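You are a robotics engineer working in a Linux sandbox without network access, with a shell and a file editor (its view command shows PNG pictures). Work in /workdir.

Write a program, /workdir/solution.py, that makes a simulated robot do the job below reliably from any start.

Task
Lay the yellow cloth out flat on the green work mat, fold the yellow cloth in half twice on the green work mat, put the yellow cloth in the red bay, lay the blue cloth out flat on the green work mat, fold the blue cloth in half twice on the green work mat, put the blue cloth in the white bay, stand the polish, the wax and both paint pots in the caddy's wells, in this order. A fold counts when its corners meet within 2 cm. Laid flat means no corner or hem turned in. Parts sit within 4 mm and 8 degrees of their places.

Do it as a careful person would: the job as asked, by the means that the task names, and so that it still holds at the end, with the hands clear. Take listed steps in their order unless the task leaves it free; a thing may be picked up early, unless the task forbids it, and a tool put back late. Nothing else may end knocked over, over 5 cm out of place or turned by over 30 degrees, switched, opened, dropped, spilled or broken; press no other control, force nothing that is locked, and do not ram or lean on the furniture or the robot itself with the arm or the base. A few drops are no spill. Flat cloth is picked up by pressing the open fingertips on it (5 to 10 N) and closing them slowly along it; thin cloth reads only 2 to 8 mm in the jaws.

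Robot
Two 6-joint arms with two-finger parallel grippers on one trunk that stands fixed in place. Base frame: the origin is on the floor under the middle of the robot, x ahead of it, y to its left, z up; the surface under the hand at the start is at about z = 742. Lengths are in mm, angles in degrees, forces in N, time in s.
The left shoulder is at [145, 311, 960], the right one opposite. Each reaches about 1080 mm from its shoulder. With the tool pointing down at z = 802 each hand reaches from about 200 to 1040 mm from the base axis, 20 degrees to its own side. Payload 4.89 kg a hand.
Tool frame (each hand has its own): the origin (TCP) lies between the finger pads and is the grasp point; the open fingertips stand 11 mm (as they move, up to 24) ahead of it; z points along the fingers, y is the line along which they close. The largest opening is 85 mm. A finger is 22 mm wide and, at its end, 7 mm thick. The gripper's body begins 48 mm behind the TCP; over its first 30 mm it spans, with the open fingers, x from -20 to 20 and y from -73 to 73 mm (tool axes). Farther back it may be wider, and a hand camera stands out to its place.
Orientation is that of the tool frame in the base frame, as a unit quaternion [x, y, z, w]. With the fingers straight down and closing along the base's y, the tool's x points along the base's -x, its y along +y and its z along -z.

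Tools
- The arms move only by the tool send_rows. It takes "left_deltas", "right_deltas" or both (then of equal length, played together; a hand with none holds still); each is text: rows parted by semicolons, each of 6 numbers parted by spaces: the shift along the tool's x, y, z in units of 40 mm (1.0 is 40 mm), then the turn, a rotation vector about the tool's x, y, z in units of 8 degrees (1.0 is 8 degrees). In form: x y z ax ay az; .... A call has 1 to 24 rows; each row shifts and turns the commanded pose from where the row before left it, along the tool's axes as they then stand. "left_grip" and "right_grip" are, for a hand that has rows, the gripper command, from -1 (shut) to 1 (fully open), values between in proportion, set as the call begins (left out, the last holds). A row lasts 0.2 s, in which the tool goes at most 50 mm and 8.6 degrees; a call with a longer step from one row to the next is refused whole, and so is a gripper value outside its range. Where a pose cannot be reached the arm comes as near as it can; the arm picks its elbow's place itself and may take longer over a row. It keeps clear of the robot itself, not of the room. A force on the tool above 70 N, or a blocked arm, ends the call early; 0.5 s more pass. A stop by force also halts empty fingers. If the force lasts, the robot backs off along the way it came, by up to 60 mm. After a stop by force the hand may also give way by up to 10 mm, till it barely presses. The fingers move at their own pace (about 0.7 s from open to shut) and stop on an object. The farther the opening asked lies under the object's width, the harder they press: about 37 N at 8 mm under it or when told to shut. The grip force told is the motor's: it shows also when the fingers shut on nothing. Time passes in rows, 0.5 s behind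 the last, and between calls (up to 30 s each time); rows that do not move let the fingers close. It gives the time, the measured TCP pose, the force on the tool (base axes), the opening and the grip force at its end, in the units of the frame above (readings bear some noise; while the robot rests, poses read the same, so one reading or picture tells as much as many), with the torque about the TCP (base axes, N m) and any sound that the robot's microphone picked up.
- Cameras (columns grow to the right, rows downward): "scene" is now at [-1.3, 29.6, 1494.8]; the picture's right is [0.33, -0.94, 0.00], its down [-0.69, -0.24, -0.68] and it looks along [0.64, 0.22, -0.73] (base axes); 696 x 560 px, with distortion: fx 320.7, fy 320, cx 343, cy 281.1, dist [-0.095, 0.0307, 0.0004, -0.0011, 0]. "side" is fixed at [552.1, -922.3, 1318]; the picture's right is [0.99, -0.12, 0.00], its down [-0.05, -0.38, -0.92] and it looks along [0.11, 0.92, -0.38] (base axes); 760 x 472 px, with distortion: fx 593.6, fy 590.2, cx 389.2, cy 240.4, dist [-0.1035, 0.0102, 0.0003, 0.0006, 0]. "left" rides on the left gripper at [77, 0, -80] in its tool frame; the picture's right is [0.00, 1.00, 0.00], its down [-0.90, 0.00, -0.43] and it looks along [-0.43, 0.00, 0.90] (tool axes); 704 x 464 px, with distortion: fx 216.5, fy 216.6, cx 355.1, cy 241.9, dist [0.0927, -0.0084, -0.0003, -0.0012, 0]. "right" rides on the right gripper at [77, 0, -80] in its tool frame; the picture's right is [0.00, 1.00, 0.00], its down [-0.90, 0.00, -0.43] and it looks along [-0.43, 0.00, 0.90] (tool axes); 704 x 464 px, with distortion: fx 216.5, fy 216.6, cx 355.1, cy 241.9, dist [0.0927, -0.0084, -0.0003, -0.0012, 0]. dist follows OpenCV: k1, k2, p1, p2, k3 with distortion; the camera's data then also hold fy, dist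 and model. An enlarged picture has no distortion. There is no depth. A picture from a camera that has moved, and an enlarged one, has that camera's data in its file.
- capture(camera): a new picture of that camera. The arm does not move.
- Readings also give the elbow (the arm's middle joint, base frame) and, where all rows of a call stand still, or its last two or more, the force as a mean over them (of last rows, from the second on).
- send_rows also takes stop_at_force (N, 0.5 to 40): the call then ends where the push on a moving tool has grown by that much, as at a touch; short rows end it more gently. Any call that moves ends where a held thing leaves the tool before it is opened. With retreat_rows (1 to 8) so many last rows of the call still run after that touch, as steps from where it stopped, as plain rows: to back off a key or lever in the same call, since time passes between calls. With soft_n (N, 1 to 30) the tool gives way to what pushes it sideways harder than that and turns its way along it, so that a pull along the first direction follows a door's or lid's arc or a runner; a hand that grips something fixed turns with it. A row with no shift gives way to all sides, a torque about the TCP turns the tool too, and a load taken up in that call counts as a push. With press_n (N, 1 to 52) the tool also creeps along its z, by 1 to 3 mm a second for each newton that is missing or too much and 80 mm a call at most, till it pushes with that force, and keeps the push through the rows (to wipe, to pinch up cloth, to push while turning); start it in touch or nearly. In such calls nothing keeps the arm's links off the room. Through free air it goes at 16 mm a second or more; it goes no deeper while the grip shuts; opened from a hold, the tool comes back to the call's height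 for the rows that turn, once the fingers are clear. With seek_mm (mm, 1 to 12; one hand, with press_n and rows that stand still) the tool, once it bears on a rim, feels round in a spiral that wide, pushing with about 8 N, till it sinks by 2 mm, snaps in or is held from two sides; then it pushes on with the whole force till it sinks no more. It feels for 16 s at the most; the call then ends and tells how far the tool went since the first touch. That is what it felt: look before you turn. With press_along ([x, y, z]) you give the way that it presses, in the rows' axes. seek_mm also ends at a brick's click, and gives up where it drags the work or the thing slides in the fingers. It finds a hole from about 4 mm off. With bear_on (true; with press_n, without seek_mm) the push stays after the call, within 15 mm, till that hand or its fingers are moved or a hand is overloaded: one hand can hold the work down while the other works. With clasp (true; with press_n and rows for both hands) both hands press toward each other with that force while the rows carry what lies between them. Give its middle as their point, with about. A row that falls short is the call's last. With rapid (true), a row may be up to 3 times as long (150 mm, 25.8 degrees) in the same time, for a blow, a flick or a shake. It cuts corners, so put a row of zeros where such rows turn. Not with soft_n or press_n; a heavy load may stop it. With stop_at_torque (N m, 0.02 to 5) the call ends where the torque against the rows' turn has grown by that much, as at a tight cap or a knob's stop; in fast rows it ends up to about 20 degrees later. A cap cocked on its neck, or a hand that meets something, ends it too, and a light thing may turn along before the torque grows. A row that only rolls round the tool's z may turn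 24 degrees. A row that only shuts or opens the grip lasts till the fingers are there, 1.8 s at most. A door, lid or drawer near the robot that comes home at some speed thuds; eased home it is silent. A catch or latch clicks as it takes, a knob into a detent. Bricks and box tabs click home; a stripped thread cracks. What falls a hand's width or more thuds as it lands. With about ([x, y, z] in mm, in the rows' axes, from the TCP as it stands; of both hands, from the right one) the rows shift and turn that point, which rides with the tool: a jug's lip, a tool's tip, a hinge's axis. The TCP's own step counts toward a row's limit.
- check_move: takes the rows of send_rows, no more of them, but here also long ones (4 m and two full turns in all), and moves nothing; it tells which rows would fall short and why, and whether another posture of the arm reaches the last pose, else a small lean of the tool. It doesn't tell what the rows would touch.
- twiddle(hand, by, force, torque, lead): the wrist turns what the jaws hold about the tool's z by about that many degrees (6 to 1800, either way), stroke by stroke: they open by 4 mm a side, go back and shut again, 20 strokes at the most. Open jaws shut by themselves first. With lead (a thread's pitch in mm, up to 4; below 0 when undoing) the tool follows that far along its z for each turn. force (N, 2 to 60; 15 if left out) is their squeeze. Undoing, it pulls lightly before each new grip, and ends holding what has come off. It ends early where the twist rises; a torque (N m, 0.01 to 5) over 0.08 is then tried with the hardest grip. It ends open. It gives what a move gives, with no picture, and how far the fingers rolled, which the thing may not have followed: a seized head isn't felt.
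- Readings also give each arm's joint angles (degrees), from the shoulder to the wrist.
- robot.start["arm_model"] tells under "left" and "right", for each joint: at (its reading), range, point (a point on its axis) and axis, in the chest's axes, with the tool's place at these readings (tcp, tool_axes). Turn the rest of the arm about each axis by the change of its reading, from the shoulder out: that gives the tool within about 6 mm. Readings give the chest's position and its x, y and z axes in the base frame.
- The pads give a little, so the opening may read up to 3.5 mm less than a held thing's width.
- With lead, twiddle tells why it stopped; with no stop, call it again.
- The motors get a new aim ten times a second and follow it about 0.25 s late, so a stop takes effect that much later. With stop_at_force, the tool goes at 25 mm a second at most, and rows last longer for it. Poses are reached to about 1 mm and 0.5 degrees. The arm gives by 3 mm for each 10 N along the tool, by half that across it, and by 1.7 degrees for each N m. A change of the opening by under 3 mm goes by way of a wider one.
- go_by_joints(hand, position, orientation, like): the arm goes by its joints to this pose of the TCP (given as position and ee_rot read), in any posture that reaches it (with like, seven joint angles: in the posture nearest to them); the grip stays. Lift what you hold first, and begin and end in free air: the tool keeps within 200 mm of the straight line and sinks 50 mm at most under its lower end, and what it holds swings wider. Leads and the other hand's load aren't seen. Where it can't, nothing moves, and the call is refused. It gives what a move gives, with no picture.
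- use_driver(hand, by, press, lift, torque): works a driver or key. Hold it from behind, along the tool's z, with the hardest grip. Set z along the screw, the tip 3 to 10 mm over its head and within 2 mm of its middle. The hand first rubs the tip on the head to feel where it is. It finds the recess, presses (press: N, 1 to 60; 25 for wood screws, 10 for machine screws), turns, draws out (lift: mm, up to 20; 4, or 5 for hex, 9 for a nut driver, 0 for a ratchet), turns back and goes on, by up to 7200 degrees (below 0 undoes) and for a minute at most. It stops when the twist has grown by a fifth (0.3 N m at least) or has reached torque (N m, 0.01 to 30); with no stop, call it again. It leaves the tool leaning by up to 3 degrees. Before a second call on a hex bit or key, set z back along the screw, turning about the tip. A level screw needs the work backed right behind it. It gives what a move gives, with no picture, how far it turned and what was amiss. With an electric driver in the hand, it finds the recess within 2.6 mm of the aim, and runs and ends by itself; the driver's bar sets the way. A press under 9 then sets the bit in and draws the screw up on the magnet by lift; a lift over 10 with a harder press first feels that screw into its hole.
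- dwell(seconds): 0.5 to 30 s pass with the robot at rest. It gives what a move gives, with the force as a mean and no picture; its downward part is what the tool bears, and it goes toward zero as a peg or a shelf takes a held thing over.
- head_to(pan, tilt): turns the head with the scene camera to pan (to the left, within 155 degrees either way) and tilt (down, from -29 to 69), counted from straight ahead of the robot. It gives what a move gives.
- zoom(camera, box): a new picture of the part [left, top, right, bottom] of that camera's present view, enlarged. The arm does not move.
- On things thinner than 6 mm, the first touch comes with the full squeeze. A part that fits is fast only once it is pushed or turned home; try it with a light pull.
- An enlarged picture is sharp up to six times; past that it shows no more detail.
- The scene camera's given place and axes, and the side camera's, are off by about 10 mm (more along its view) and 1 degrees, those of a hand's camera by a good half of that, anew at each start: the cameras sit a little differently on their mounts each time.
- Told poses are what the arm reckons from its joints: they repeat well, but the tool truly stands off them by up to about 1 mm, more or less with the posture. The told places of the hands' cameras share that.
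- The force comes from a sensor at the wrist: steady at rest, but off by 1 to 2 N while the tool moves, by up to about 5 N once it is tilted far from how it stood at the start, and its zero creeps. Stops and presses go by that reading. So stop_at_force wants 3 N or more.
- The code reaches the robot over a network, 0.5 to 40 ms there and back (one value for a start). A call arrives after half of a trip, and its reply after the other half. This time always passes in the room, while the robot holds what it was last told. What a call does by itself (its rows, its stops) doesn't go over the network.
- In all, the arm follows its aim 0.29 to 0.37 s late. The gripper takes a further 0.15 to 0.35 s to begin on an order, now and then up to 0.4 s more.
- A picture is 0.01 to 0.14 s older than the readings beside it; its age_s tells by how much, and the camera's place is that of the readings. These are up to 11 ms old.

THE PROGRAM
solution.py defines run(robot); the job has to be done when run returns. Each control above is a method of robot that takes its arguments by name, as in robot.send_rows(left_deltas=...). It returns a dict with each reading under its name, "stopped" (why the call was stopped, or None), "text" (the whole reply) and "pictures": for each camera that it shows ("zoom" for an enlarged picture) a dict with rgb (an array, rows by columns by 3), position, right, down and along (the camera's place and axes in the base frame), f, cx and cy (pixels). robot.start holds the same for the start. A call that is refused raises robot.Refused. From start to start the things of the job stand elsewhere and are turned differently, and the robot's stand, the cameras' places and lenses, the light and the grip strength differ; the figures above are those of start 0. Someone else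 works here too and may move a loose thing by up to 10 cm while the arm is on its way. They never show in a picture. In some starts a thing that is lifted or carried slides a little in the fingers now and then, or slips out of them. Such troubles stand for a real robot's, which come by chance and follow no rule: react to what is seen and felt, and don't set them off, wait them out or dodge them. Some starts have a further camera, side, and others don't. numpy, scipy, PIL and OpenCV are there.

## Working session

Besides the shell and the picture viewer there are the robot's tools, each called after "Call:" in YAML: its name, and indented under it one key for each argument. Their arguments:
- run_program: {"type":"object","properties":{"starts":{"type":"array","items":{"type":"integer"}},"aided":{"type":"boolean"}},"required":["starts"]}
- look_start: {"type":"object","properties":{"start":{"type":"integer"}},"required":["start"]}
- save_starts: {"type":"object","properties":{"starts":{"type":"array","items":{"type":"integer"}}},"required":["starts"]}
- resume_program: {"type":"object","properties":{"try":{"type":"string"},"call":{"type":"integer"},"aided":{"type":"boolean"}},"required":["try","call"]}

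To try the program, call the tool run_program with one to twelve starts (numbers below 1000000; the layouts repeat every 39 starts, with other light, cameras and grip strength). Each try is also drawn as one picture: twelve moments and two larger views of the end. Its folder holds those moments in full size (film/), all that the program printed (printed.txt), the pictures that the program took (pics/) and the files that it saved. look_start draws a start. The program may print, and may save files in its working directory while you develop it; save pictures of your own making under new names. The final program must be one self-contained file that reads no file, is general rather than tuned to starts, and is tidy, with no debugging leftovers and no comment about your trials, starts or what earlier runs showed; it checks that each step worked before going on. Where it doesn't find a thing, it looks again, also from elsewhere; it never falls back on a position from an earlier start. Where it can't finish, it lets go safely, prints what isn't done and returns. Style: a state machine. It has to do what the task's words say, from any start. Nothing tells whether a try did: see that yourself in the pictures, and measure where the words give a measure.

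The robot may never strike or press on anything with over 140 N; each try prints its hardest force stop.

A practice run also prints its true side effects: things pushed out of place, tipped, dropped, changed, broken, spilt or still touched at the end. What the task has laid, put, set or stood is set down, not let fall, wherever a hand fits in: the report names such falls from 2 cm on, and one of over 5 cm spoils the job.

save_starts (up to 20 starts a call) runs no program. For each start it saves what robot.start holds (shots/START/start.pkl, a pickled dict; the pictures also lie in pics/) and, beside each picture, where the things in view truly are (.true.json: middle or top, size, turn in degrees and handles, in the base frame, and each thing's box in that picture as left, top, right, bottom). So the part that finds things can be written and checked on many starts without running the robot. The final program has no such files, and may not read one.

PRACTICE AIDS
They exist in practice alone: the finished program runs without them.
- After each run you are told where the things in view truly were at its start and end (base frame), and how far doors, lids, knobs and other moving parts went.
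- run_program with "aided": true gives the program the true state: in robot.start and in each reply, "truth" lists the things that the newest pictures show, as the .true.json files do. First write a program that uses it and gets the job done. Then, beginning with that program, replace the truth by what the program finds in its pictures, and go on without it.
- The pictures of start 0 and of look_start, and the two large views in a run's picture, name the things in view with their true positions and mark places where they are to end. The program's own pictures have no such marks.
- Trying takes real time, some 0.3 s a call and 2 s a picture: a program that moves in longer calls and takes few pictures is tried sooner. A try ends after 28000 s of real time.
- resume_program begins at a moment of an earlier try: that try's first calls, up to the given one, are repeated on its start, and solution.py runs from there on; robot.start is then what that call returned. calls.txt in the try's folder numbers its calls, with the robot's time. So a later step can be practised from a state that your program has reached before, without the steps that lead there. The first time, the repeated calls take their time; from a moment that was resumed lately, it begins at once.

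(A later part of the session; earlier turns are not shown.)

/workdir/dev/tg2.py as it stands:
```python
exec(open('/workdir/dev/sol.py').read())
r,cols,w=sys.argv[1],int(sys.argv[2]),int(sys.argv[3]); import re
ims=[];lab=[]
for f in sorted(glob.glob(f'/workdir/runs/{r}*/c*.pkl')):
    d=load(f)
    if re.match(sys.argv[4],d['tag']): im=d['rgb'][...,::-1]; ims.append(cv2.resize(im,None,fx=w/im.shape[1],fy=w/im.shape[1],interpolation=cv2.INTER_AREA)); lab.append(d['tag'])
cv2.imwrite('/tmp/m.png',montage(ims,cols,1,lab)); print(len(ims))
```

Call:
resume_program:
  try: "093_start1004"
  call: 170
  aided: true

```text
start 1004: the program ran to its end; ended at 373 s after 39 calls; force stops 0; side effects: none; picture: runs/100_start1004/film.png
truly, at the start (base frame, mm): yellow cloth middle [399.0, 710.0, 757.0], its own corners [[309.0, 709.0, 742.0], [381.0, 697.0, 741.0], [486.0, 667.0, 741.0], [479.0, 775.0, 743.0]], 24% lying open; green work mat top [490.0, 295.0, 742.0], turned -90.0 degrees; red bay top [389.0, 103.0, 746.0], turned -90.0 degrees; blue cloth middle [653.0, 676.0, 753.0], its own corners [[565.0, 704.0, 742.0], [621.0, 641.0, 741.0], [685.0, 631.0, 753.0], [655.0, 778.0, 742.0]], 30% lying open; white bay top [617.0, 103.0, 746.0], turned -90.0 degrees; polish bottle middle [652.0, 405.0, 786.0], turned 177.0 degrees; wax tin middle [509.0, 423.0, 760.0], turned 42.0 degrees; paint pot middle [677.0, 235.0, 762.0], turned -97.0 degrees; paint pot middle [601.0, 361.0, 762.0], turned 8.0 degrees; polishing caddy middle [503.0, 103.0, 752.0], turned -90.0 degrees; instruction sheet middle [385.0, -150.0, 750.0], its own corners [[273.0, -87.0, 750.0], [288.0, -235.0, 750.0], [497.0, -213.0, 750.0], [482.0, -66.0, 750.0]],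 100% lying open; parts scale middle [665.0, -250.0, 759.0], turned -90.0 degrees; parts scale tare button middle [579.0, -305.0, 769.0], slid to -0.0 (shut 0.0, open 2.0)
truly, at the end (base frame, mm): yellow cloth middle [395.0, 104.0, 751.0], its own corners [[464.0, 170.0, 751.0], [463.0, 152.0, 752.0], [457.0, 152.0, 747.0], [459.0, 149.0, 747.0]], 27% lying open; green work mat top [490.0, 295.0, 742.0], turned -90.0 degrees; red bay top [389.0, 103.0, 746.0], turned -90.0 degrees; blue cloth middle [653.0, 676.0, 753.0], its own corners [[565.0, 704.0, 742.0], [621.0, 641.0, 741.0], [685.0, 631.0, 753.0], [655.0, 778.0, 742.0]], 30% lying open; white bay top [617.0, 103.0, 746.0], turned -90.0 degrees; polish bottle middle [766.0, 405.0, 784.0], turned 177.0 degrees; wax tin middle [766.0, 486.0, 758.0], turned 42.0 degrees; paint pot middle [766.0, 244.0, 760.0], turned -97.0 degrees; paint pot middle [766.0, 325.0, 760.0], turned 8.0 degrees; instruction sheet middle [385.0, -150.0, 750.0], its own corners [[273.0, -87.0, 750.0], [288.0, -235.0, 750.0], [497.0, -213.0, 750.0], [482.0, -66.0, 750.0]], 100% lying open; polishing caddy middle [503.0, 103.0, 752.0], turned -90.0 degrees; parts scale tare button middle [579.0, -305.0, 769.0], slid to -0.0 (shut 0.0, open 2.0); parts scale middle [665.0, -250.0, 759.0], turned -90.0 degrees; art brush middle [650.0, -392.0, 755.0], turned -1.0 degrees; art brush middle [665.0, -420.0, 755.0], turned 2.0 degrees
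truly, parts that move: parts scale tare button slides from 0 (shut) to 2 (open) mm: -0 at the start, -0 to -0 on the way, -0 at the end
```

```bash
cd /workdir; d=$(ls -d runs/* | tail -1); echo $d; cut -c1-220 $d/log.txt; python3 dev/tg2.py 100 4 440 't s|look'
```

```text
runs/100_start1004
[2 321s] before [0 0 7] [ -2 -11   5] [-6 -7  1] [ -4 -14   1]
[15 341s]    arch [-0.3  2.8  7.5] [ 0.  -0.8  0.7]
[20 351s]    held 1.6
[23 356s] 7 [ -6. 131.] [ 64. -57.   0.  18.] [0 0 3] [-12  -6   3] [-14  -1   1] [-18  -5   1]
[25 358s] 8 [-21. 110.] [ 64. -47.   0.  16.] [0 0 4] [-10  -8   3] [-15  -5   1] [-18 -10   1]
[27 359s] 9 [-22.  85.] [ 64. -29.   0.  24.] [0 0 3] [ -9 -12   3] [-13 -10   1] [-15 -14   1]
[29 362s] 11 [-4. 42.] [64. -0.  0. 38.] [0 0 2] [ -4 -16   4] [ -8 -15   1] [ -7 -20   2]
[31 364s] 13 [-4. -4.] [55. -0.  0. 38.] [ 0  0 26] [ -2 -14  13] [-8 -8  7] [ -7 -13   7]
[33 365s] 15 [ -4. -50.] [46. -0.  0. 38.] [0 0 8] [ -2 -20   9] [ -8 -15   5] [ -7 -20   5]
[35 367s] 16 [ -4. -48.] [19. -0.  0. 28.] [0 0 9] [  0 -18  10] [ -6 -18   5] [ -4 -21   5]
[39 373s] after [0 0 9] [ -1 -18  10] [ -7 -18   5] [ -5 -21   5] [115.  142.1 136.5 117.2] 0.04207873344421387 [-58.2 -74.6] [73.8 70.8]
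9
```

View /tmp/m.png

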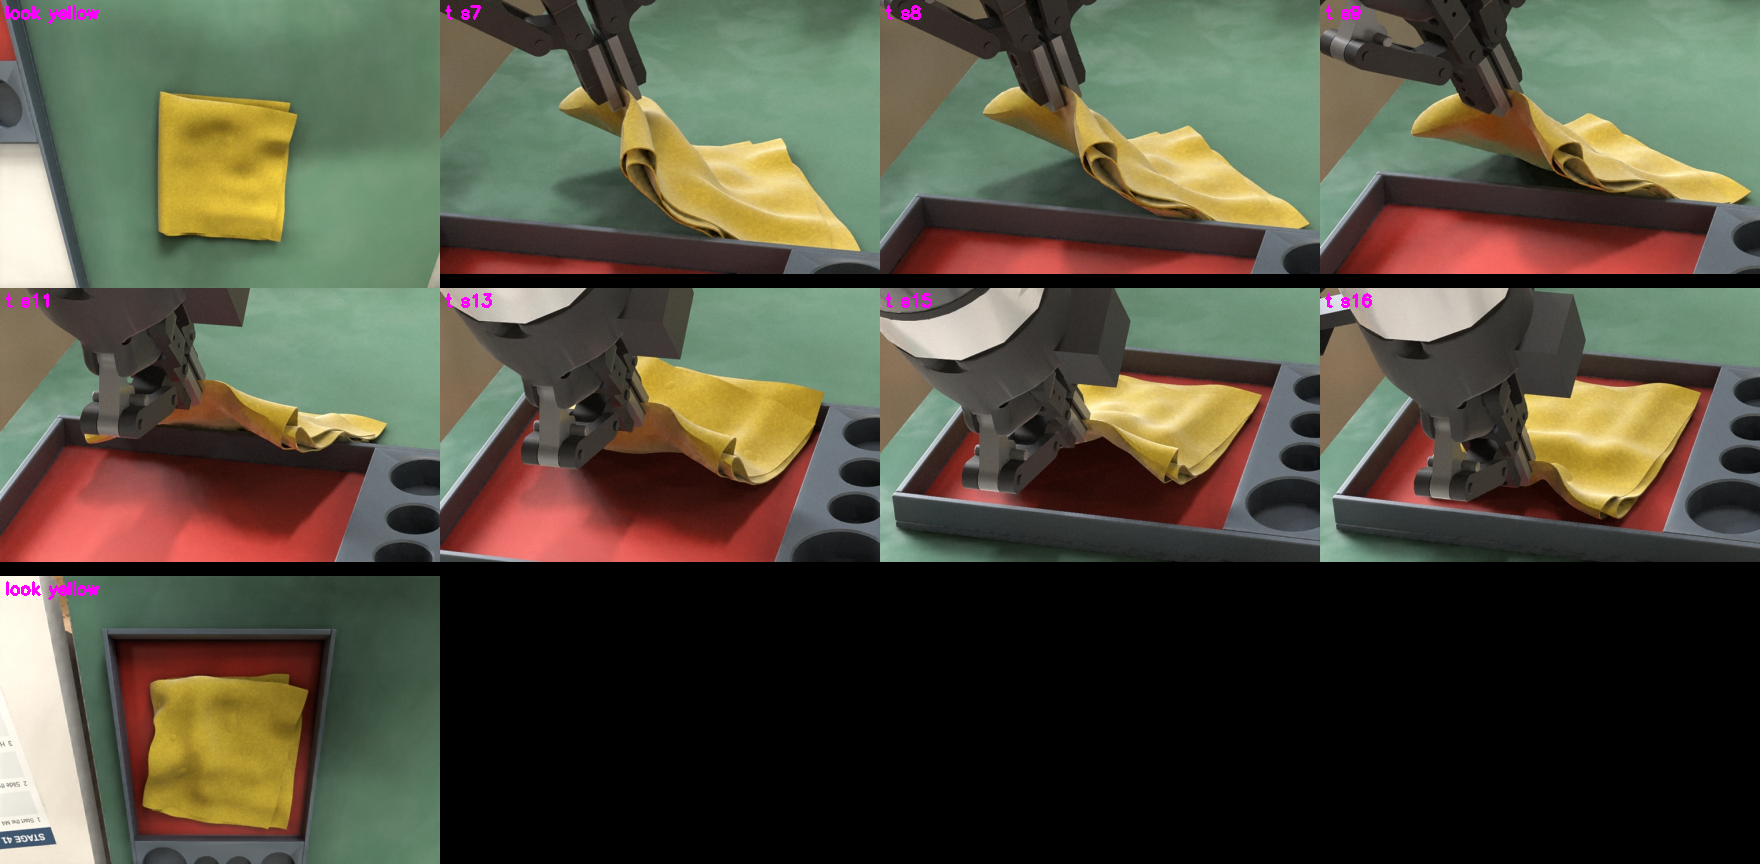

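```bash
cd /workdir; wc -l src/*.py; cat src/f_cloth.py
```

```text
  358 src/a_core.py
  110 src/b_survey.py
  101 src/c_things.py
  115 src/d_outline.py
  263 src/e_bench.py
  575 src/f_cloth.py
  249 src/g_job.py
 1771 total


# ---------------------------------------------------------------- handling a cloth

LANE_Y = 80.0                   # the middle of the strip of the mat on which cloths are laid
HEAPS = {"yellow": (-60, 340), "blue": (140, 340)}      # where to look first, in the mat's frame
OUTWARD = {LEFT: 1, RIGHT: -1}
PINCH = 30.0                    # the fingers' opening before a pinch
SPLAY = {LEFT: 15.0, RIGHT: 25.0}

# Ways to lay what hangs from the hands: advance, height, and the fingertips' trailing lean.
# The last two are swings, a row to each point: they throw the hem out, so that it lands flat.
TRAIL_WAY = ((0, 370, 0), (30, 330, 0), (110, 285, 0), (210, 200, 0), (340, 50, -15), (370, 20, -15))
SPREAD_WAY = ((265, 285, 0), (155, 290, 0), (45, 282, 0), (155, 225, 0), (180, 95, -8), (245, 42, -15),
              (285, 26, -15), (305, 18, -15))
FOLD_WAY = ((160, 168, 0), (135, 170, 0), (30, 170, 0), (108, 90, 15), (128, 30, 30), (165, 20, 30), (180, 12, 30))
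OVERHANG = 21.0                 # so far cloth juts out over a rim without drooping
FLAT_TILT = 48.0                # the hand's lean as it takes cloth from the side
ARCH = (77, 68, 59, 49)         # the openings through which the fingers push up an arch
TAIL = 48.0                     # a trailed square follows the hand like a point so far behind it
TOW_HEIGHTS = ((-50, 40, 135, 170), (46, 64, 64, 48))   # the hand's places along the bay, and its heights there
WRIST_NEAR = 312.0              # a wrist nearer than this meets the trunk


def placed(hold, frame, height, lean=(0, 0)):
    """The poses of hands that stand as the hold ({hand: pose}) says within a frame."""
    return {h: tilted(pose(frame.at(p[:2]), height, p[3] + frame.yaw, *p[4:]), lean) for h, p in hold.items()}


def laying(hold, start, direction, way):
    """The stations that lay a hanging cloth from a start frame on, along a direction in that frame."""
    ahead, stations = turned(direction, start.yaw), []
    for advance, height, lean in way:
        place = start.centre + advance * ahead
        if ahead[0] < -0.7:
            lean = min(lean, np.degrees((place[0] - WRIST_NEAR) / 266))
        stations.append(placed(hold, Frame(place, start.yaw), height, -lean * ahead))
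    return stations


def abreast(span):
    """The hold of two hands side by side, leaning apart where they are close."""
    return {h: pose([0, side * span / 2], 0, -90 * side, SPLAY[h] * ramp(span, 205, 130)) for h, side in OUTWARD.items()}


class Cloth:
    """Spreads, folds and puts away the cloth of one colour."""

    def __init__(self, bench, colour):
        self.bench, self.arms, self.colour = bench, bench.arms, colour
        self.outline = self.view = None
        self.centre = None              # where it should lie
        self.held_at = []               # where the hands last let go of it
        self.ear = None                 # the place and the gap of a corner that is being taken to the mat's edge
        self.sense = 0                  # the sense in which it was just spread
        self.layers = 1                 # how thick it was last laid
        self.tried = Counter()          # what was tried since it was last laid
        self.lifts = self.misses = self.near_misses = self.folds = 0
        self.random = np.random.default_rng(0)

    def trace(self, centre, half, level):
        """Takes the outline of the cloth, as lying on that level, from where the camera is."""
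        SPY[0].tag = 'look ' + self.colour  # DBG
        self.view = self.bench.eye.enlarged(centre, half)
        SPY[0].tag = ''  # DBG
        rim = cloth_rim(self.view, self.colour, centre, half + 100, self.bench.caddy, level)
        self.outline = None if rim is None else Outline(rim)
        return self.outline

    def look(self, centre, half, height, level=2.0):
        """Takes the outline from above, with the hands clear of the cloth."""
        poses = [pose(centre + [45, 0], h) for h in range(height, height - 101, -20)]
        above = next((p for p in poses if self.arms.reaches(LEFT, p)), None)
        above = self.bench.vantage(poses[-1][:2], poses[-1][2]) if above is None else above
        self.arms.travel({LEFT: above, RIGHT: self.bench.aside()}, 85)
        return self.trace(centre, half, level)

    def find(self):
        """Looks for the cloth where it should lie, else elsewhere; and again, if it is off the picture's middle."""
        places = list(self.bench.mat.at([HEAPS[self.colour], (0, LANE_Y + 20), (-160, 100), (0, -150)]))
        for centre in places if self.centre is None else [self.centre] + places[1:] + places[:1]:
            for _ in range(3):
                if self.look(centre, 225, 330) is None:
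                    break
                if np.abs(self.outline.rim - centre).max() < 185:
                    return self.outline
                offset = self.bench.mat.offsets((self.outline.rim.min(axis=0) + self.outline.rim.max(axis=0)) / 2)
                centre, last = self.bench.mat.at(np.clip(offset, [-200, -200], [150, 350])), centre
                if norm(centre - last) < 30:
                    return self.outline
        if self.outline is None:
            raise Setback(f"the {self.colour} cloth is not to be seen")
        return self.outline

    def carry(self, stations, spare=0, **options):
        """Takes the held cloth through stations, with the tools leaning where reach needs it."""
        hands = [h for h in HANDS if h in stations[0]]
        for station, hand in itertools.product(stations, hands):
            leaned = self.arms.leaned(hand, station[hand], spare)
            station[hand] = station[hand] if leaned is None else leaned
        self.check_hold(hands)
        self.arms.follow(stations, **options)
        self.check_hold(hands)

    def swing(self, stations):
        self.carry(stations[:1], 30, step=25, rest=2)
        t = self.arms.readings['time_s']  # DBG
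        self.carry(stations[1:], 30, step=145, rapid=True)
        DBG('   swing', round(self.arms.readings['time_s'] - t - 0.2 * len(stations), 2))

    def check_hold(self, hands):
        if min(self.arms.width(h) for h in hands) < 1.0:
            raise Slipped(f"the {self.colour} cloth is not in the fingers")

    def press(self, grips, force):
        """Sets the fingertips on the cloth and lowers them till they push with that force.

        An arm that is drawn in is stiff, and pushes less.
        """
        arms = self.arms
        touch = {h: raised(p, 2 + heel(p)) for h, p in grips.items()}
        wanted = {h: np.interp(arm_shape(h, p)[1], [300, 500], [0.7 * force, force]) for h, p in grips.items()}
        arms.follow([{h: raised(p, 9) for h, p in touch.items()}], step=20, rest=4)
        free = {h: arms.force(h)[2] for h in grips}
        arms.follow([touch], step=3, stop_at_force=8, rest=3)
        for _ in range(10):
            lack = {h: wanted[h] - arms.force(h)[2] + free[h] for h in grips if arms.aims[h][2] > touch[h][2] - 9}
            lack = {h: newtons for h, newtons in lack.items() if not -3 < newtons < 1}
            if not lack:
                return
            arms.follow([{h: raised(arms.aims[h], -np.clip(newtons / 3.5, -1, 2.5)) for h, newtons in lack.items()}],
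                        rest=3)

    def pinch(self, grips, opening=PINCH):
        """Presses the open fingertips on the cloth under them and closes them along it."""
        arms = self.arms
        for force, least in ((5.5, 1.35), (8.0, 1.0)):
            self.press(grips, force)
            arms.stay(list(grips), opening=0)
            DBG('   shut', *[(h[0], round(arm_shape(h, p)[1]), round(p[4]), round(arms.pose(h)[2], 1), arms.force(h)[2], arms.width(h)) for h, p in grips.items()])
            grips = {h: p for h, p in grips.items() if arms.width(h) < least}
            if not grips:
                return
            arms.follow([{h: raised(p, 25) for h, p in grips.items()}], step=8, opening=opening, rest=0)
        raise Setback("the fingers missed the cloth")

    def pick_up(self, grips, destination):
        """Pinches the cloth in order to lay it anew."""
        self.lifts += 1
        self.arms.travel({h: raised(p, 55) for h, p in grips.items()}, PINCH, rest=0)
        self.pinch(grips)
        self.centre, self.held_at, self.ear = destination, [], None
        self.sense, self.layers, self.tried = 0, 1, Counter()

    def grip_at(self, hand, vertex, side, facing):
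        """What speaks against pinching at a vertex, along its hem on one side (1 or -1), and the pose for it.

        A pinch leaves a crease. Along a hem that does no harm; across a corner it turns the corner in.
        """
        square, choices = ramp(vertex.angle, 50, 80), []
        place = vertex.place + (34 - 7 * square) * turned(vertex.inward, -16 * side * square)
        yaw = facing + wrap(bearing(vertex.inward) + side * (15 + 30 * square) - facing, 180)
        for turn in range(-20, 21, 10) if self.bench.room_at(place) else ():
            ends = self.arms.pitched(hand, [pose(place, self.bench.level(place) + h, yaw + turn) for h in (0, 60)])
            if ends is not None:
                ahead = np.clip(ends[0][4], -8, 8) * heading(yaw + turn)
                choices.append(((turn / 25) ** 2 + (ends[0][4] / 50) ** 2,
                                shifted(ends[0], ahead * (ahead @ vertex.inward > 0))))
        return min(choices, key=lambda choice: choice[0], default=(np.inf, None))

    def promise(self, vertex):
        """How likely a vertex is to be one of the cloth's own corners; folds bring them to the far left."""
        x, y = self.outline.frame.offsets(vertex.place)
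        return vertex.corner + (self.layers > 1) * (0.6 * np.sign(x) + 0.3 * np.sign(y))

    def choose_point(self):
        """The best grip for the left hand alone (at a likely corner, else anywhere), and its vertex."""
        outline, choices = self.outline, []
        spots = list(outline.vertices)
        for place in outline.rim[::40]:
            inward = unit(outline.frame.centre - place)
            spots += [Vertex(0, place + depth * inward, inward, 0, -0.55 - depth / 100) for depth in (0, 35)]
        for spot, side in itertools.product(spots, (1, -1)):
            cost, grip = self.grip_at(LEFT, spot, side, 0)
            if grip is not None and outline.depth(grip[:2]) > 5:
                choices.append((self.promise(spot) - cost + self.random.normal(0, 0.1), grip, spot))
        if not choices:
            raise Setback(f"the {self.colour} cloth is out of reach")
        return max(choices, key=lambda choice: choice[0])[1:]

    def trail(self, grip, vertex):
        """Lifts the cloth by one point till it hangs, and trails it out across the mat."""
        mat = self.bench.mat
        start = Frame(mat.at([-30, 330]), mat.yaw + 7)
        hold = {LEFT: pose([0, 0], 0, np.clip(wrap(grip[3] + 90 - bearing(vertex.inward)), -135, 135))}
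        self.pick_up({LEFT: grip}, start.at([0, -225]))
        self.carry([{LEFT: pose(grip[:2] + share * (start.centre - grip[:2]), height, grip[3]), "step": step}
                    for share, height, step in ((0.1, 120, 25), (0.6, 370, 35))], rest=0)
        self.carry(laying(hold, start, [0, -1], TRAIL_WAY), step=22)
        self.arms.withdraw([LEFT])

    def crowds(self, view):
        """Whether the picture shows this cloth on the part of the mat that the other one needs."""
        mat = self.bench.mat
        rim = cloth_rim(view, self.colour, mat.at([0, 170]), 300, self.bench.caddy)
        if rim is None or mat.offsets(rim)[:, 1].min() > 255:
            return False
        self.centre = rim.mean(axis=0)
        return True

    def set_aside(self):
        """Lifts the cloth by one point and lowers it in a heap beside the mat."""
        grip, place = self.choose_point()[0], self.bench.mat.at([130, 410])
        above = tilted(pose(place, 385), [0, 24])
        self.pick_up({LEFT: grip}, None)
        self.carry([{LEFT: p} for p in (raised(grip, 100), pose(grip, 385), above, raised(above, -345))], step=25)
        self.arms.withdraw([LEFT])

    def choose_pair(self):
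        """The best grips for both hands, at best at the ends of a hem that hung free, and the sense to lay in.

        The sense is 1 away from the robot and -1 toward it; the cloth keeps its upper side up.
        """
        outline, choices = self.outline, []
        for right, left in itertools.permutations(outline.vertices, 2):
            span, turn = norm(left.place - right.place), wrap(bearing(left.place - right.place) - 90)
            if span < 150 or not -80 < turn < 100:
                continue
            costs, grips = zip(*(self.grip_at(h, v, np.copysign(1, across(v.inward) @ heading(facing)), facing)
                                 for h, v, facing in ((LEFT, left, turn - 90), (RIGHT, right, turn + 90))))
            hem = ramp(outline.waviness(left, right), 25, 10) * ramp(abs(span - 240), 45, 20)
            again = sum(norm(v.place - place) < 55 for v in (left, right) for place in self.held_at)
            merit = ((self.promise(left) + self.promise(right)) * (1 + 0.5 * hem) + hem + min(span, 260) / 200
                     - 2 * left.corner * right.corner * ramp(span, 265, 285) - 0.5 * again ** 2
                     - sum(costs) - (turn / 150) ** 2 + self.random.normal(0, 0.1))
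            if np.isfinite(merit) and hand_gap(dict(zip(HANDS, grips))) > 20:
                sense = -np.copysign(1, (left.inward + right.inward) @ heading(turn))
                choices.append((merit, dict(zip(HANDS, grips)), sense))
        return max(choices, key=lambda choice: choice[0])[1:] if choices else None

    def spread(self, grips, sense):
        """Lifts the cloth by two points, draws it out between them and lays it on the mat."""
        mat = self.bench.mat
        line = grips[LEFT][:2] - grips[RIGHT][:2]
        middle, span, turn = grips[RIGHT][:2] + line / 2, norm(line) - 4, wrap(bearing(line) - 90 - mat.yaw)
        farthest = min(np.clip(790 - mat.centre[0], 140, 205), self.bench.free_depth() - 45)
        nearest = max(WRIST_NEAR + 45 - mat.centre[0], -230)
        start = Frame(mat.at([nearest if sense > 0 else farthest, LANE_Y]), mat.yaw)
        aloft, stations = placed(abreast(span), start, 0), []
        for share, height in ((0, 40), (0.1, 120), (0.25, 200), (0.5, 265), (0.75, 280), (1, 280)):
            frame = Frame(middle + share * (start.at([SPREAD_WAY[0][0] * sense, 0]) - middle), mat.yaw + (1 - share) * turn)
            stations.append({h: np.r_[p[:3], grips[h][3:] + share * (aloft[h][3:] - grips[h][3:])]
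                             for h, p in placed(abreast(span), frame, height).items()} | {"step": 28})
        self.pick_up(grips, start.at([205 * sense, 0]))
        self.carry(stations, rest=3)
        if self.outline.open < 0.85:
< truncated lines 266-323 >
...lf.stroke({h: [p, shifted(p, shifts[h])] for h, p in starts.items()})

    def expect(self, shift, turn=0.0):
        """Notes how the cloth is about to be slid."""
        start = self.outline.frame
        self.centre, self.sense = start.centre + shift, 0
        end = Frame(self.centre, start.yaw + turn)
        self.held_at = [end.at(start.offsets(p)) for p in self.held_at]
        self.ear = self.ear and (end.at(start.offsets(self.ear[0])), self.ear[1])

    def hemmed_in(self):
        """A likely corner at which the fingers have no room, if there is one."""
        return next((v.place for v in self.outline.vertices
                     if v.angle < 112 and not self.bench.room_at(v.place + 20 * v.inward)), None)

    def draw_clear(self):
        """Slides the cloth by its opposite side, away from what hems a corner in."""
        corner, room_at = self.hemmed_in(), self.bench.room_at
        shift = 65 * unit(self.outline.frame.centre - corner)
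        for place in corner + np.outer(np.linspace(4, 1, 20), shift):
            if self.outline.depth(place) > 20 and room_at(place) and room_at(place + shift):
                self.expect(shift)
                self.stroke({LEFT: [pose(place, 0), pose(place + shift, 0)]})
                return

    def worst_corner(self):
        """The number and the gap of the corner that is most turned in. One that stands up may look flat for a while."""
        gaps = self.outline.gaps.copy()
        if self.ear is not None:
            known = np.linalg.norm(self.outline.corners - self.ear[0], axis=1).argmin()
            gaps[known] = max(gaps[known], self.ear[1])
        return gaps.argmax(), gaps.max()

    def glide(self, goal):
        """Slides the flat cloth as a whole toward a frame, by a quarter turn at most."""
        start = self.outline.frame
        half = np.clip(goal.yaw - start.yaw, -90, 90) / 2
        way = np.linspace([*start.centre, -half], [*goal.centre, half], int(abs(half) / 7) + 2)
        self.expect(goal.centre - start.centre, 2 * half)
        self.stroke({h: [pose([x, y] + side * 102 * heading(85 + turn), 0, turn - 60 * side) for x, y, turn in way]
                     for h, side in OUTWARD.items()})

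    def home(self):
        """Where the cloth should lie to be folded."""
        mat = self.bench.mat
        return Frame(mat.at([np.clip(560 - mat.centre[0], -50, 40), LANE_Y]), mat.yaw)

    def brink(self):
        """Where the cloth should lie for its turned-in corner to jut out over the mat's left edge."""
        mat, (corner, gap) = self.bench.mat, self.worst_corner()
        x = min(mat.offsets(self.home().centre)[0], 15)
        y = MAT_HALF[1] - SIDE / 2 ** 0.5 + 2 * max(gap, 16) + 20
        return Frame(mat.at([x, y]), mat.yaw + wrap(90 - bearing(SQUARE[corner])))

    def to_brink(self):
        goal, (corner, gap) = self.brink(), self.worst_corner()
        self.ear = self.outline.corners[corner], gap
        self.glide(goal)

    def turn_out(self):
        """Draws the corner that juts out back onto the mat, under a fingertip that hovers just above the cloth.

        The mat's edge catches a tip that is turned under, and the finger one that is turned over.
        """
        arms, mat = self.arms, self.bench.mat
        x, y = mat.offsets(self.outline.corners[self.worst_corner()[0]])
        back = turned([0, MAT_HALF[1] - 36 - y], mat.yaw)
        pull = pose(mat.at([x, y - 290]), 0, 60)
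        ways = self.touch({LEFT: [pose(mat.at([x, MAT_HALF[1] - 17]), 0, mat.yaw)],
                           RIGHT: [pull, shifted(pull, back)]}, 2.5)
        hover = np.r_[ways[LEFT][0][:2], arms.pose(LEFT)[2] + 1.0, ways[LEFT][0][3:]]
        start, end = (raised(p, -2) for p in ways[RIGHT])
        self.ear = None
        self.expect(back)
        arms.follow([{LEFT: hover, RIGHT: start}, {RIGHT: end, "step": 4},
                     {LEFT: raised(hover, 30), RIGHT: raised(end, 30)}], step=15, rest=0)

    def inside(self, corner):
        """A place just inside the corner of that number, and past its tip if that is turned in."""
        place, gap = self.outline.corners[corner], self.outline.gaps[corner]
        return place + (24 + 2.2 * gap * (gap > 7)) * unit(self.outline.corners.mean(axis=0) - place)

    def smooth(self):
        """Slides the cloth back by its trailing corners, which pulls out the pleat along the hem that was held."""
        back, corners = -60 * self.sense * heading(self.bench.mat.yaw), (3, 0) if self.sense > 0 else (2, 1)
        self.expect(0.7 * back)
        self.slide(corners, dict.fromkeys(HANDS, back))

    def stretch(self):
        """Draws apart the two corners that lack most of their distance, which pulls out wrinkles."""
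        corners = self.outline.corners

        def lack(ends):
            return norm(SQUARE[ends[0]] - SQUARE[ends[1]]) * 0.512 * SIDE - norm(corners[ends[0]] - corners[ends[1]])

        left, right = max((2, 0), (3, 1), (2, 1), (3, 0), (2, 3), (1, 0), key=lack)
        shift = np.clip(lack((left, right)), 6, 50) / 2 * unit(corners[left] - corners[right])
        DBG('   stretch', left, right, shift)
        self.slide((left, right), {h: OUTWARD[h] * shift for h in HANDS})

    def midline(self, first):
        """The rim's points in the middles of a side and of the opposite one."""
        corners = np.roll(self.outline.corners, -first, axis=0)
        ends = corners[:2].mean(axis=0), corners[2:].mean(axis=0)
        return [self.outline.crossing(end, ends[1] - ends[0]) for end in ends]

    def overweight(self, hand):
        """How much farther the cloth reaches to one side of the fingers than to the other."""
        view = View(self.arms.robot.capture(camera=hand)["pictures"][hand])
        p = self.arms.pose(hand)
        band = view.sample(at_height(Frame(p[:2], p[3]).at(grid([0, 0], (20, 150), 1.0)), 2))
        along = np.flatnonzero(colour_mask(band, self.colour, 0.7).sum(axis=0) > 8) - 150
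        DBG('    along', hand[0], along[[0, -1]] if len(along) else None)
        return along[0] + along[-1] if len(along) else np.inf

    def fold_once(self):
        """Lifts the flat cloth by its middle line, so that it hangs folded, and lays it as a strip.

        The strip's right end juts out over the caddy's rim, where a finger can get under both
        its layers. The right hand keeps hold of the fold there.
        """
        arms, caddy = self.arms, self.bench.caddy
        right, left = self.midline(0)
        frame = Frame((right + left) / 2, bearing(left - right) - 90)
        hold = {h: pose([0, OUTWARD[h] * (norm(left - right) / 2 - 12)], 0, -90) for h in HANDS}
        grips = {h: arms.pitched(h, [p, raised(p, FOLD_WAY[0][1])], 24) for h, p in placed(hold, frame, 0).items()}
        if any(ends is None or not self.bench.room_at(ends[0][:2]) for ends in grips.values()):
            raise Setback(f"the {self.colour} cloth lies out of reach for a fold")
        hems_x = max(78, WRIST_NEAR + 312 - caddy.centre[0])
        start = Frame(caddy.at([hems_x + 68, BAY_HALF - OVERHANG + norm(left - right) / 2]), caddy.yaw)
        way = laying(hold, start, [-1, 0], FOLD_WAY)
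        for station in way:
            station[RIGHT][2] += np.interp(station[RIGHT][2], [12, 112], [CADDY_TOP + 4, 0])
        arms.travel({h: raised(ends[0], 14) for h, ends in grips.items()}, 36)
        before = np.array([self.overweight(h) for h in HANDS])
        if np.abs(before).max() > 30:
            raise Setback(f"the {self.colour} cloth is no longer where it was")
        self.pinch({h: ends[0] for h, ends in grips.items()}, 36)
        after = np.array([self.overweight(h) for h in HANDS])
        DBG('   overweight', before, after - before)
        if np.abs(after - before).max() > 12:
            raise Setback(f"the fingers took the {self.colour} cloth off its middle")
        self.centre, self.layers = start.at([-110, 0]), 2
        self.carry([{h: ends[1] for h, ends in grips.items()} | {"step": 16}], rest=0)
        self.swing(way)
        self.arms.withdraw([LEFT])
        held = way[-1][RIGHT]
        arms.move(RIGHT, tilted(pose(held, held[2], caddy.yaw - 90), 45 * heading(caddy.yaw)), rest=0)

    def look_at_strip(self):
        """The corners of the strip that the right hand holds: far right, far left and near left."""
        centre = self.arms.aims[RIGHT][:2] + [50, 115]
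        self.arms.travel({LEFT: self.bench.vantage(centre + [110, 30], 220)}, 85)
        if self.trace(centre, 170, 4) is None:
            raise Setback(f"the {self.colour} cloth is not to be seen")
        corners = self.outline.corners[1:].copy()
        corners[0] = self.view.ground(self.view.pixels(at_height(corners[0], 4)), CADDY_TOP + 2)
        return corners

    def grasp_flat(self, corner):
        """Takes the corner that juts out over the rim from the side; returns the hand's yaw for that."""
        arms, caddy = self.arms, self.bench.caddy
        x, y = caddy.offsets(corner) + [-15, 17]
        nail, ahead = caddy.at([max(x, 52), min(y, BAY_HALF - 6)]), heading(caddy.yaw + 90)
        for yaw in caddy.yaw + np.r_[15, -190:-211:-2]:
            pointing = heading(wrap(yaw, 180) + 90)
            grip = tilted(pose(nail + 14 * pointing, CADDY_FLOOR + 21, yaw), FLAT_TILT * pointing)
            ready = shifted(grip, -22 * ahead)
            if arms.reaches(LEFT, ready) and (yaw < -90 or arm_shape(LEFT, ready)[1] < 780):
                break
        else:
            raise Setback(f"the end of the {self.colour} cloth is out of reach")
        arms.move(LEFT, self.bench.vantage(nail + [40, 130], 170, max(yaw, -150)), rest=0)
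        arms.follow([{LEFT: raised(ready, 45)}, {LEFT: ready, "step": 10}, {LEFT: grip, "step": 6},
                     {LEFT: raised(grip, 12), "step": 6}], opening=42)
        TIPS(SPY[0], 'in', LEFT, (235, 150, 475, 350))  # DBG
        arms.stay([LEFT], opening=0)
        DBG('   flat', round(yaw), round(x), round(y), arms.width(LEFT), round(hand_gap(arms.aims)))
        return yaw

    def fold_twice(self, corners):
        """Turns the strip's right half over onto its left half, like a page."""
        arms, ahead = self.arms, heading(self.bench.caddy.yaw)
        yaw = self.grasp_flat(corners[0])
        end = bearing(corners[1] - corners[2])
        starts = {h: arms.aims[h][:2] for h in HANDS}
        goals = dict(zip(HANDS, Frame(corners[1], end).at([[-15, -30], [-114, -19]])))
        stations = []
        for angle in (18, 35, 50, 70, 90, 110, 130, 150, 165, 180):
            cos, sin = heading(angle)
            share, twist = (1 - cos) / 2, (1 - cos) * (-15 if yaw > -90 else 22)
            at = {h: pose(starts[h] + share * (goals[h] - starts[h]), 40 - 25 * share + 72 * sin) for h in HANDS}
            at[LEFT][3], at[RIGHT][3] = yaw + twist, bearing(ahead) - 90 + angle
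            lean = (FLAT_TILT - 78 * share) * heading(wrap(yaw, 180) + twist + 90) - 10 * sin * ahead
            stations.append({LEFT: tilted(at[LEFT], lean), RIGHT: tilted(at[RIGHT], 45 * ahead), "step": 14})
        self.carry(stations, rest=2)
        self.centre, self.layers = Frame(corners[1], end).at([-62, -62]), 4
        arms.follow([{h: raised(arms.aims[h], 4) for h in HANDS}], opening=16, rest=0)
        arms.withdraw(HANDS, 16)
        arms.move(RIGHT, shifted(arms.aims[RIGHT], [30, -110]), rest=0)

    def grasp_fold(self, fold, inward):
        """Takes all layers of the last fold from the side, while the left hand pushes it up into an arch."""
        arms, yaw = self.arms, bearing(inward)
        arching = pose(fold + 15 * inward, 0, yaw - 180, 37)
        grip = tilted(pose(fold + 26 * inward, 15.8, yaw - 90), FLAT_TILT * inward)
        ready = shifted(grip, -28 * inward)
        if not (self.bench.room_at(fold - 25 * inward) and arms.reaches(LEFT, arching) and arms.reaches(RIGHT, grip)):
            raise Setback(f"there is no room for the fingers at the {self.colour} cloth")
        arms.travel({LEFT: raised(arching, 40), RIGHT: raised(ready, 40)}, ARCH[0], rest=0)
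        arms.move(RIGHT, raised(ready, 40), opening=30)
        self.press({LEFT: opened(arching, ARCH[0])}, 11)
        arching += arms.aims[LEFT] - opened(arching, ARCH[0])
        for opening in ARCH[1:]:
            arms.move(LEFT, opened(arching, opening), opening=opening)
        TIPS(SPY[0], 'arch', RIGHT, (215, 130, 495, 370))  # DBG
        arms.move(RIGHT, ready, grip, step=9)
        DBG('   arch', arms.force(LEFT), arms.force(RIGHT)); TIPS(SPY[0], 'arch', RIGHT, (215, 130, 495, 370))
        arms.stay([RIGHT], opening=0)
        arms.withdraw([LEFT], ARCH[1])
        arms.move(LEFT, self.bench.vantage(self.bench.mat.at([-40, 230]), 200), rest=0)
        DBG('   held', arms.width(RIGHT)); TIPS(SPY[0], 'arch', RIGHT, (215, 130, 495, 370))

    def put_away(self):
        """Takes the folded cloth by its last fold and trails it over the rim into its bay.

        The fold would roll if it were drawn along anything, so it comes down only at the end.
        """
        bay, inward = self.bay(), across(unit(self.outline.corners[1] - self.outline.corners[0]))
        self.grasp_fold(self.midline(0)[0], inward)
        grip = self.arms.aims[RIGHT]
        tail = grip[:2] + TAIL * inward
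        knots = np.array([tail, tail - 60 * inward, bay.at([-4, 170]), bay.at([-4, 110])])
        shares = np.linspace(0, 1, 11)[:, None]
        tails = shares ** [0, 1, 2, 3] * (1 - shares) ** [3, 2, 1, 0] * [1, 3, 3, 1] @ knots
        tails = np.vstack([tails, bay.at([[-4, y] for y in np.linspace(90, TAIL - 50, 5)])])
        stations = []
        for tail, course in zip(tails[1:], np.gradient(tails, axis=0)[1:]):
            place = tail + TAIL * unit(course)
            height = min(25 + 0.8 * norm(place - grip[:2]), np.interp(bay.offsets(place)[1], *TOW_HEIGHTS))
            tilt = min(38, np.degrees((place[0] - WRIST_NEAR) / 266) / max(-unit(course)[0], 0.01))
            stations.append({RIGHT: pose(place, height, bearing(-course) - 90, 0, tilt), "step": 12})
        self.carry(stations + [{RIGHT: pose(bay.at([-4, -48]), 19, bay.yaw, 0, 28), "step": 8}])
        self.centre = bay.centre
        self.arms.withdraw([RIGHT], 22)

    def open_corner(self):
        """The frame of the folded cloth's corner at which its own four should meet."""
        corners = self.outline.corners
        return Frame(corners[2], bearing(corners[2] - corners[3]))

    def shortfall(self):
        """The way from the corner of the uppermost layer to that of the layers under it."""
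        corner, rim = self.open_corner(), self.outline.rim
        hem = top_hem(self.view, self.colour, corner)
        return (rim[(corner.offsets(rim) @ [1, 1.5]).argmax()] - corner.at([-1, -hem])) * (hem > 0)

    def unevenness(self):
        return unevenness(self.view, self.outline.frame, np.maximum(self.outline.half - 20, 10))

    def bay(self):
        return Frame(self.bench.caddy.at(BAYS[self.colour]), self.bench.caddy.yaw)
```

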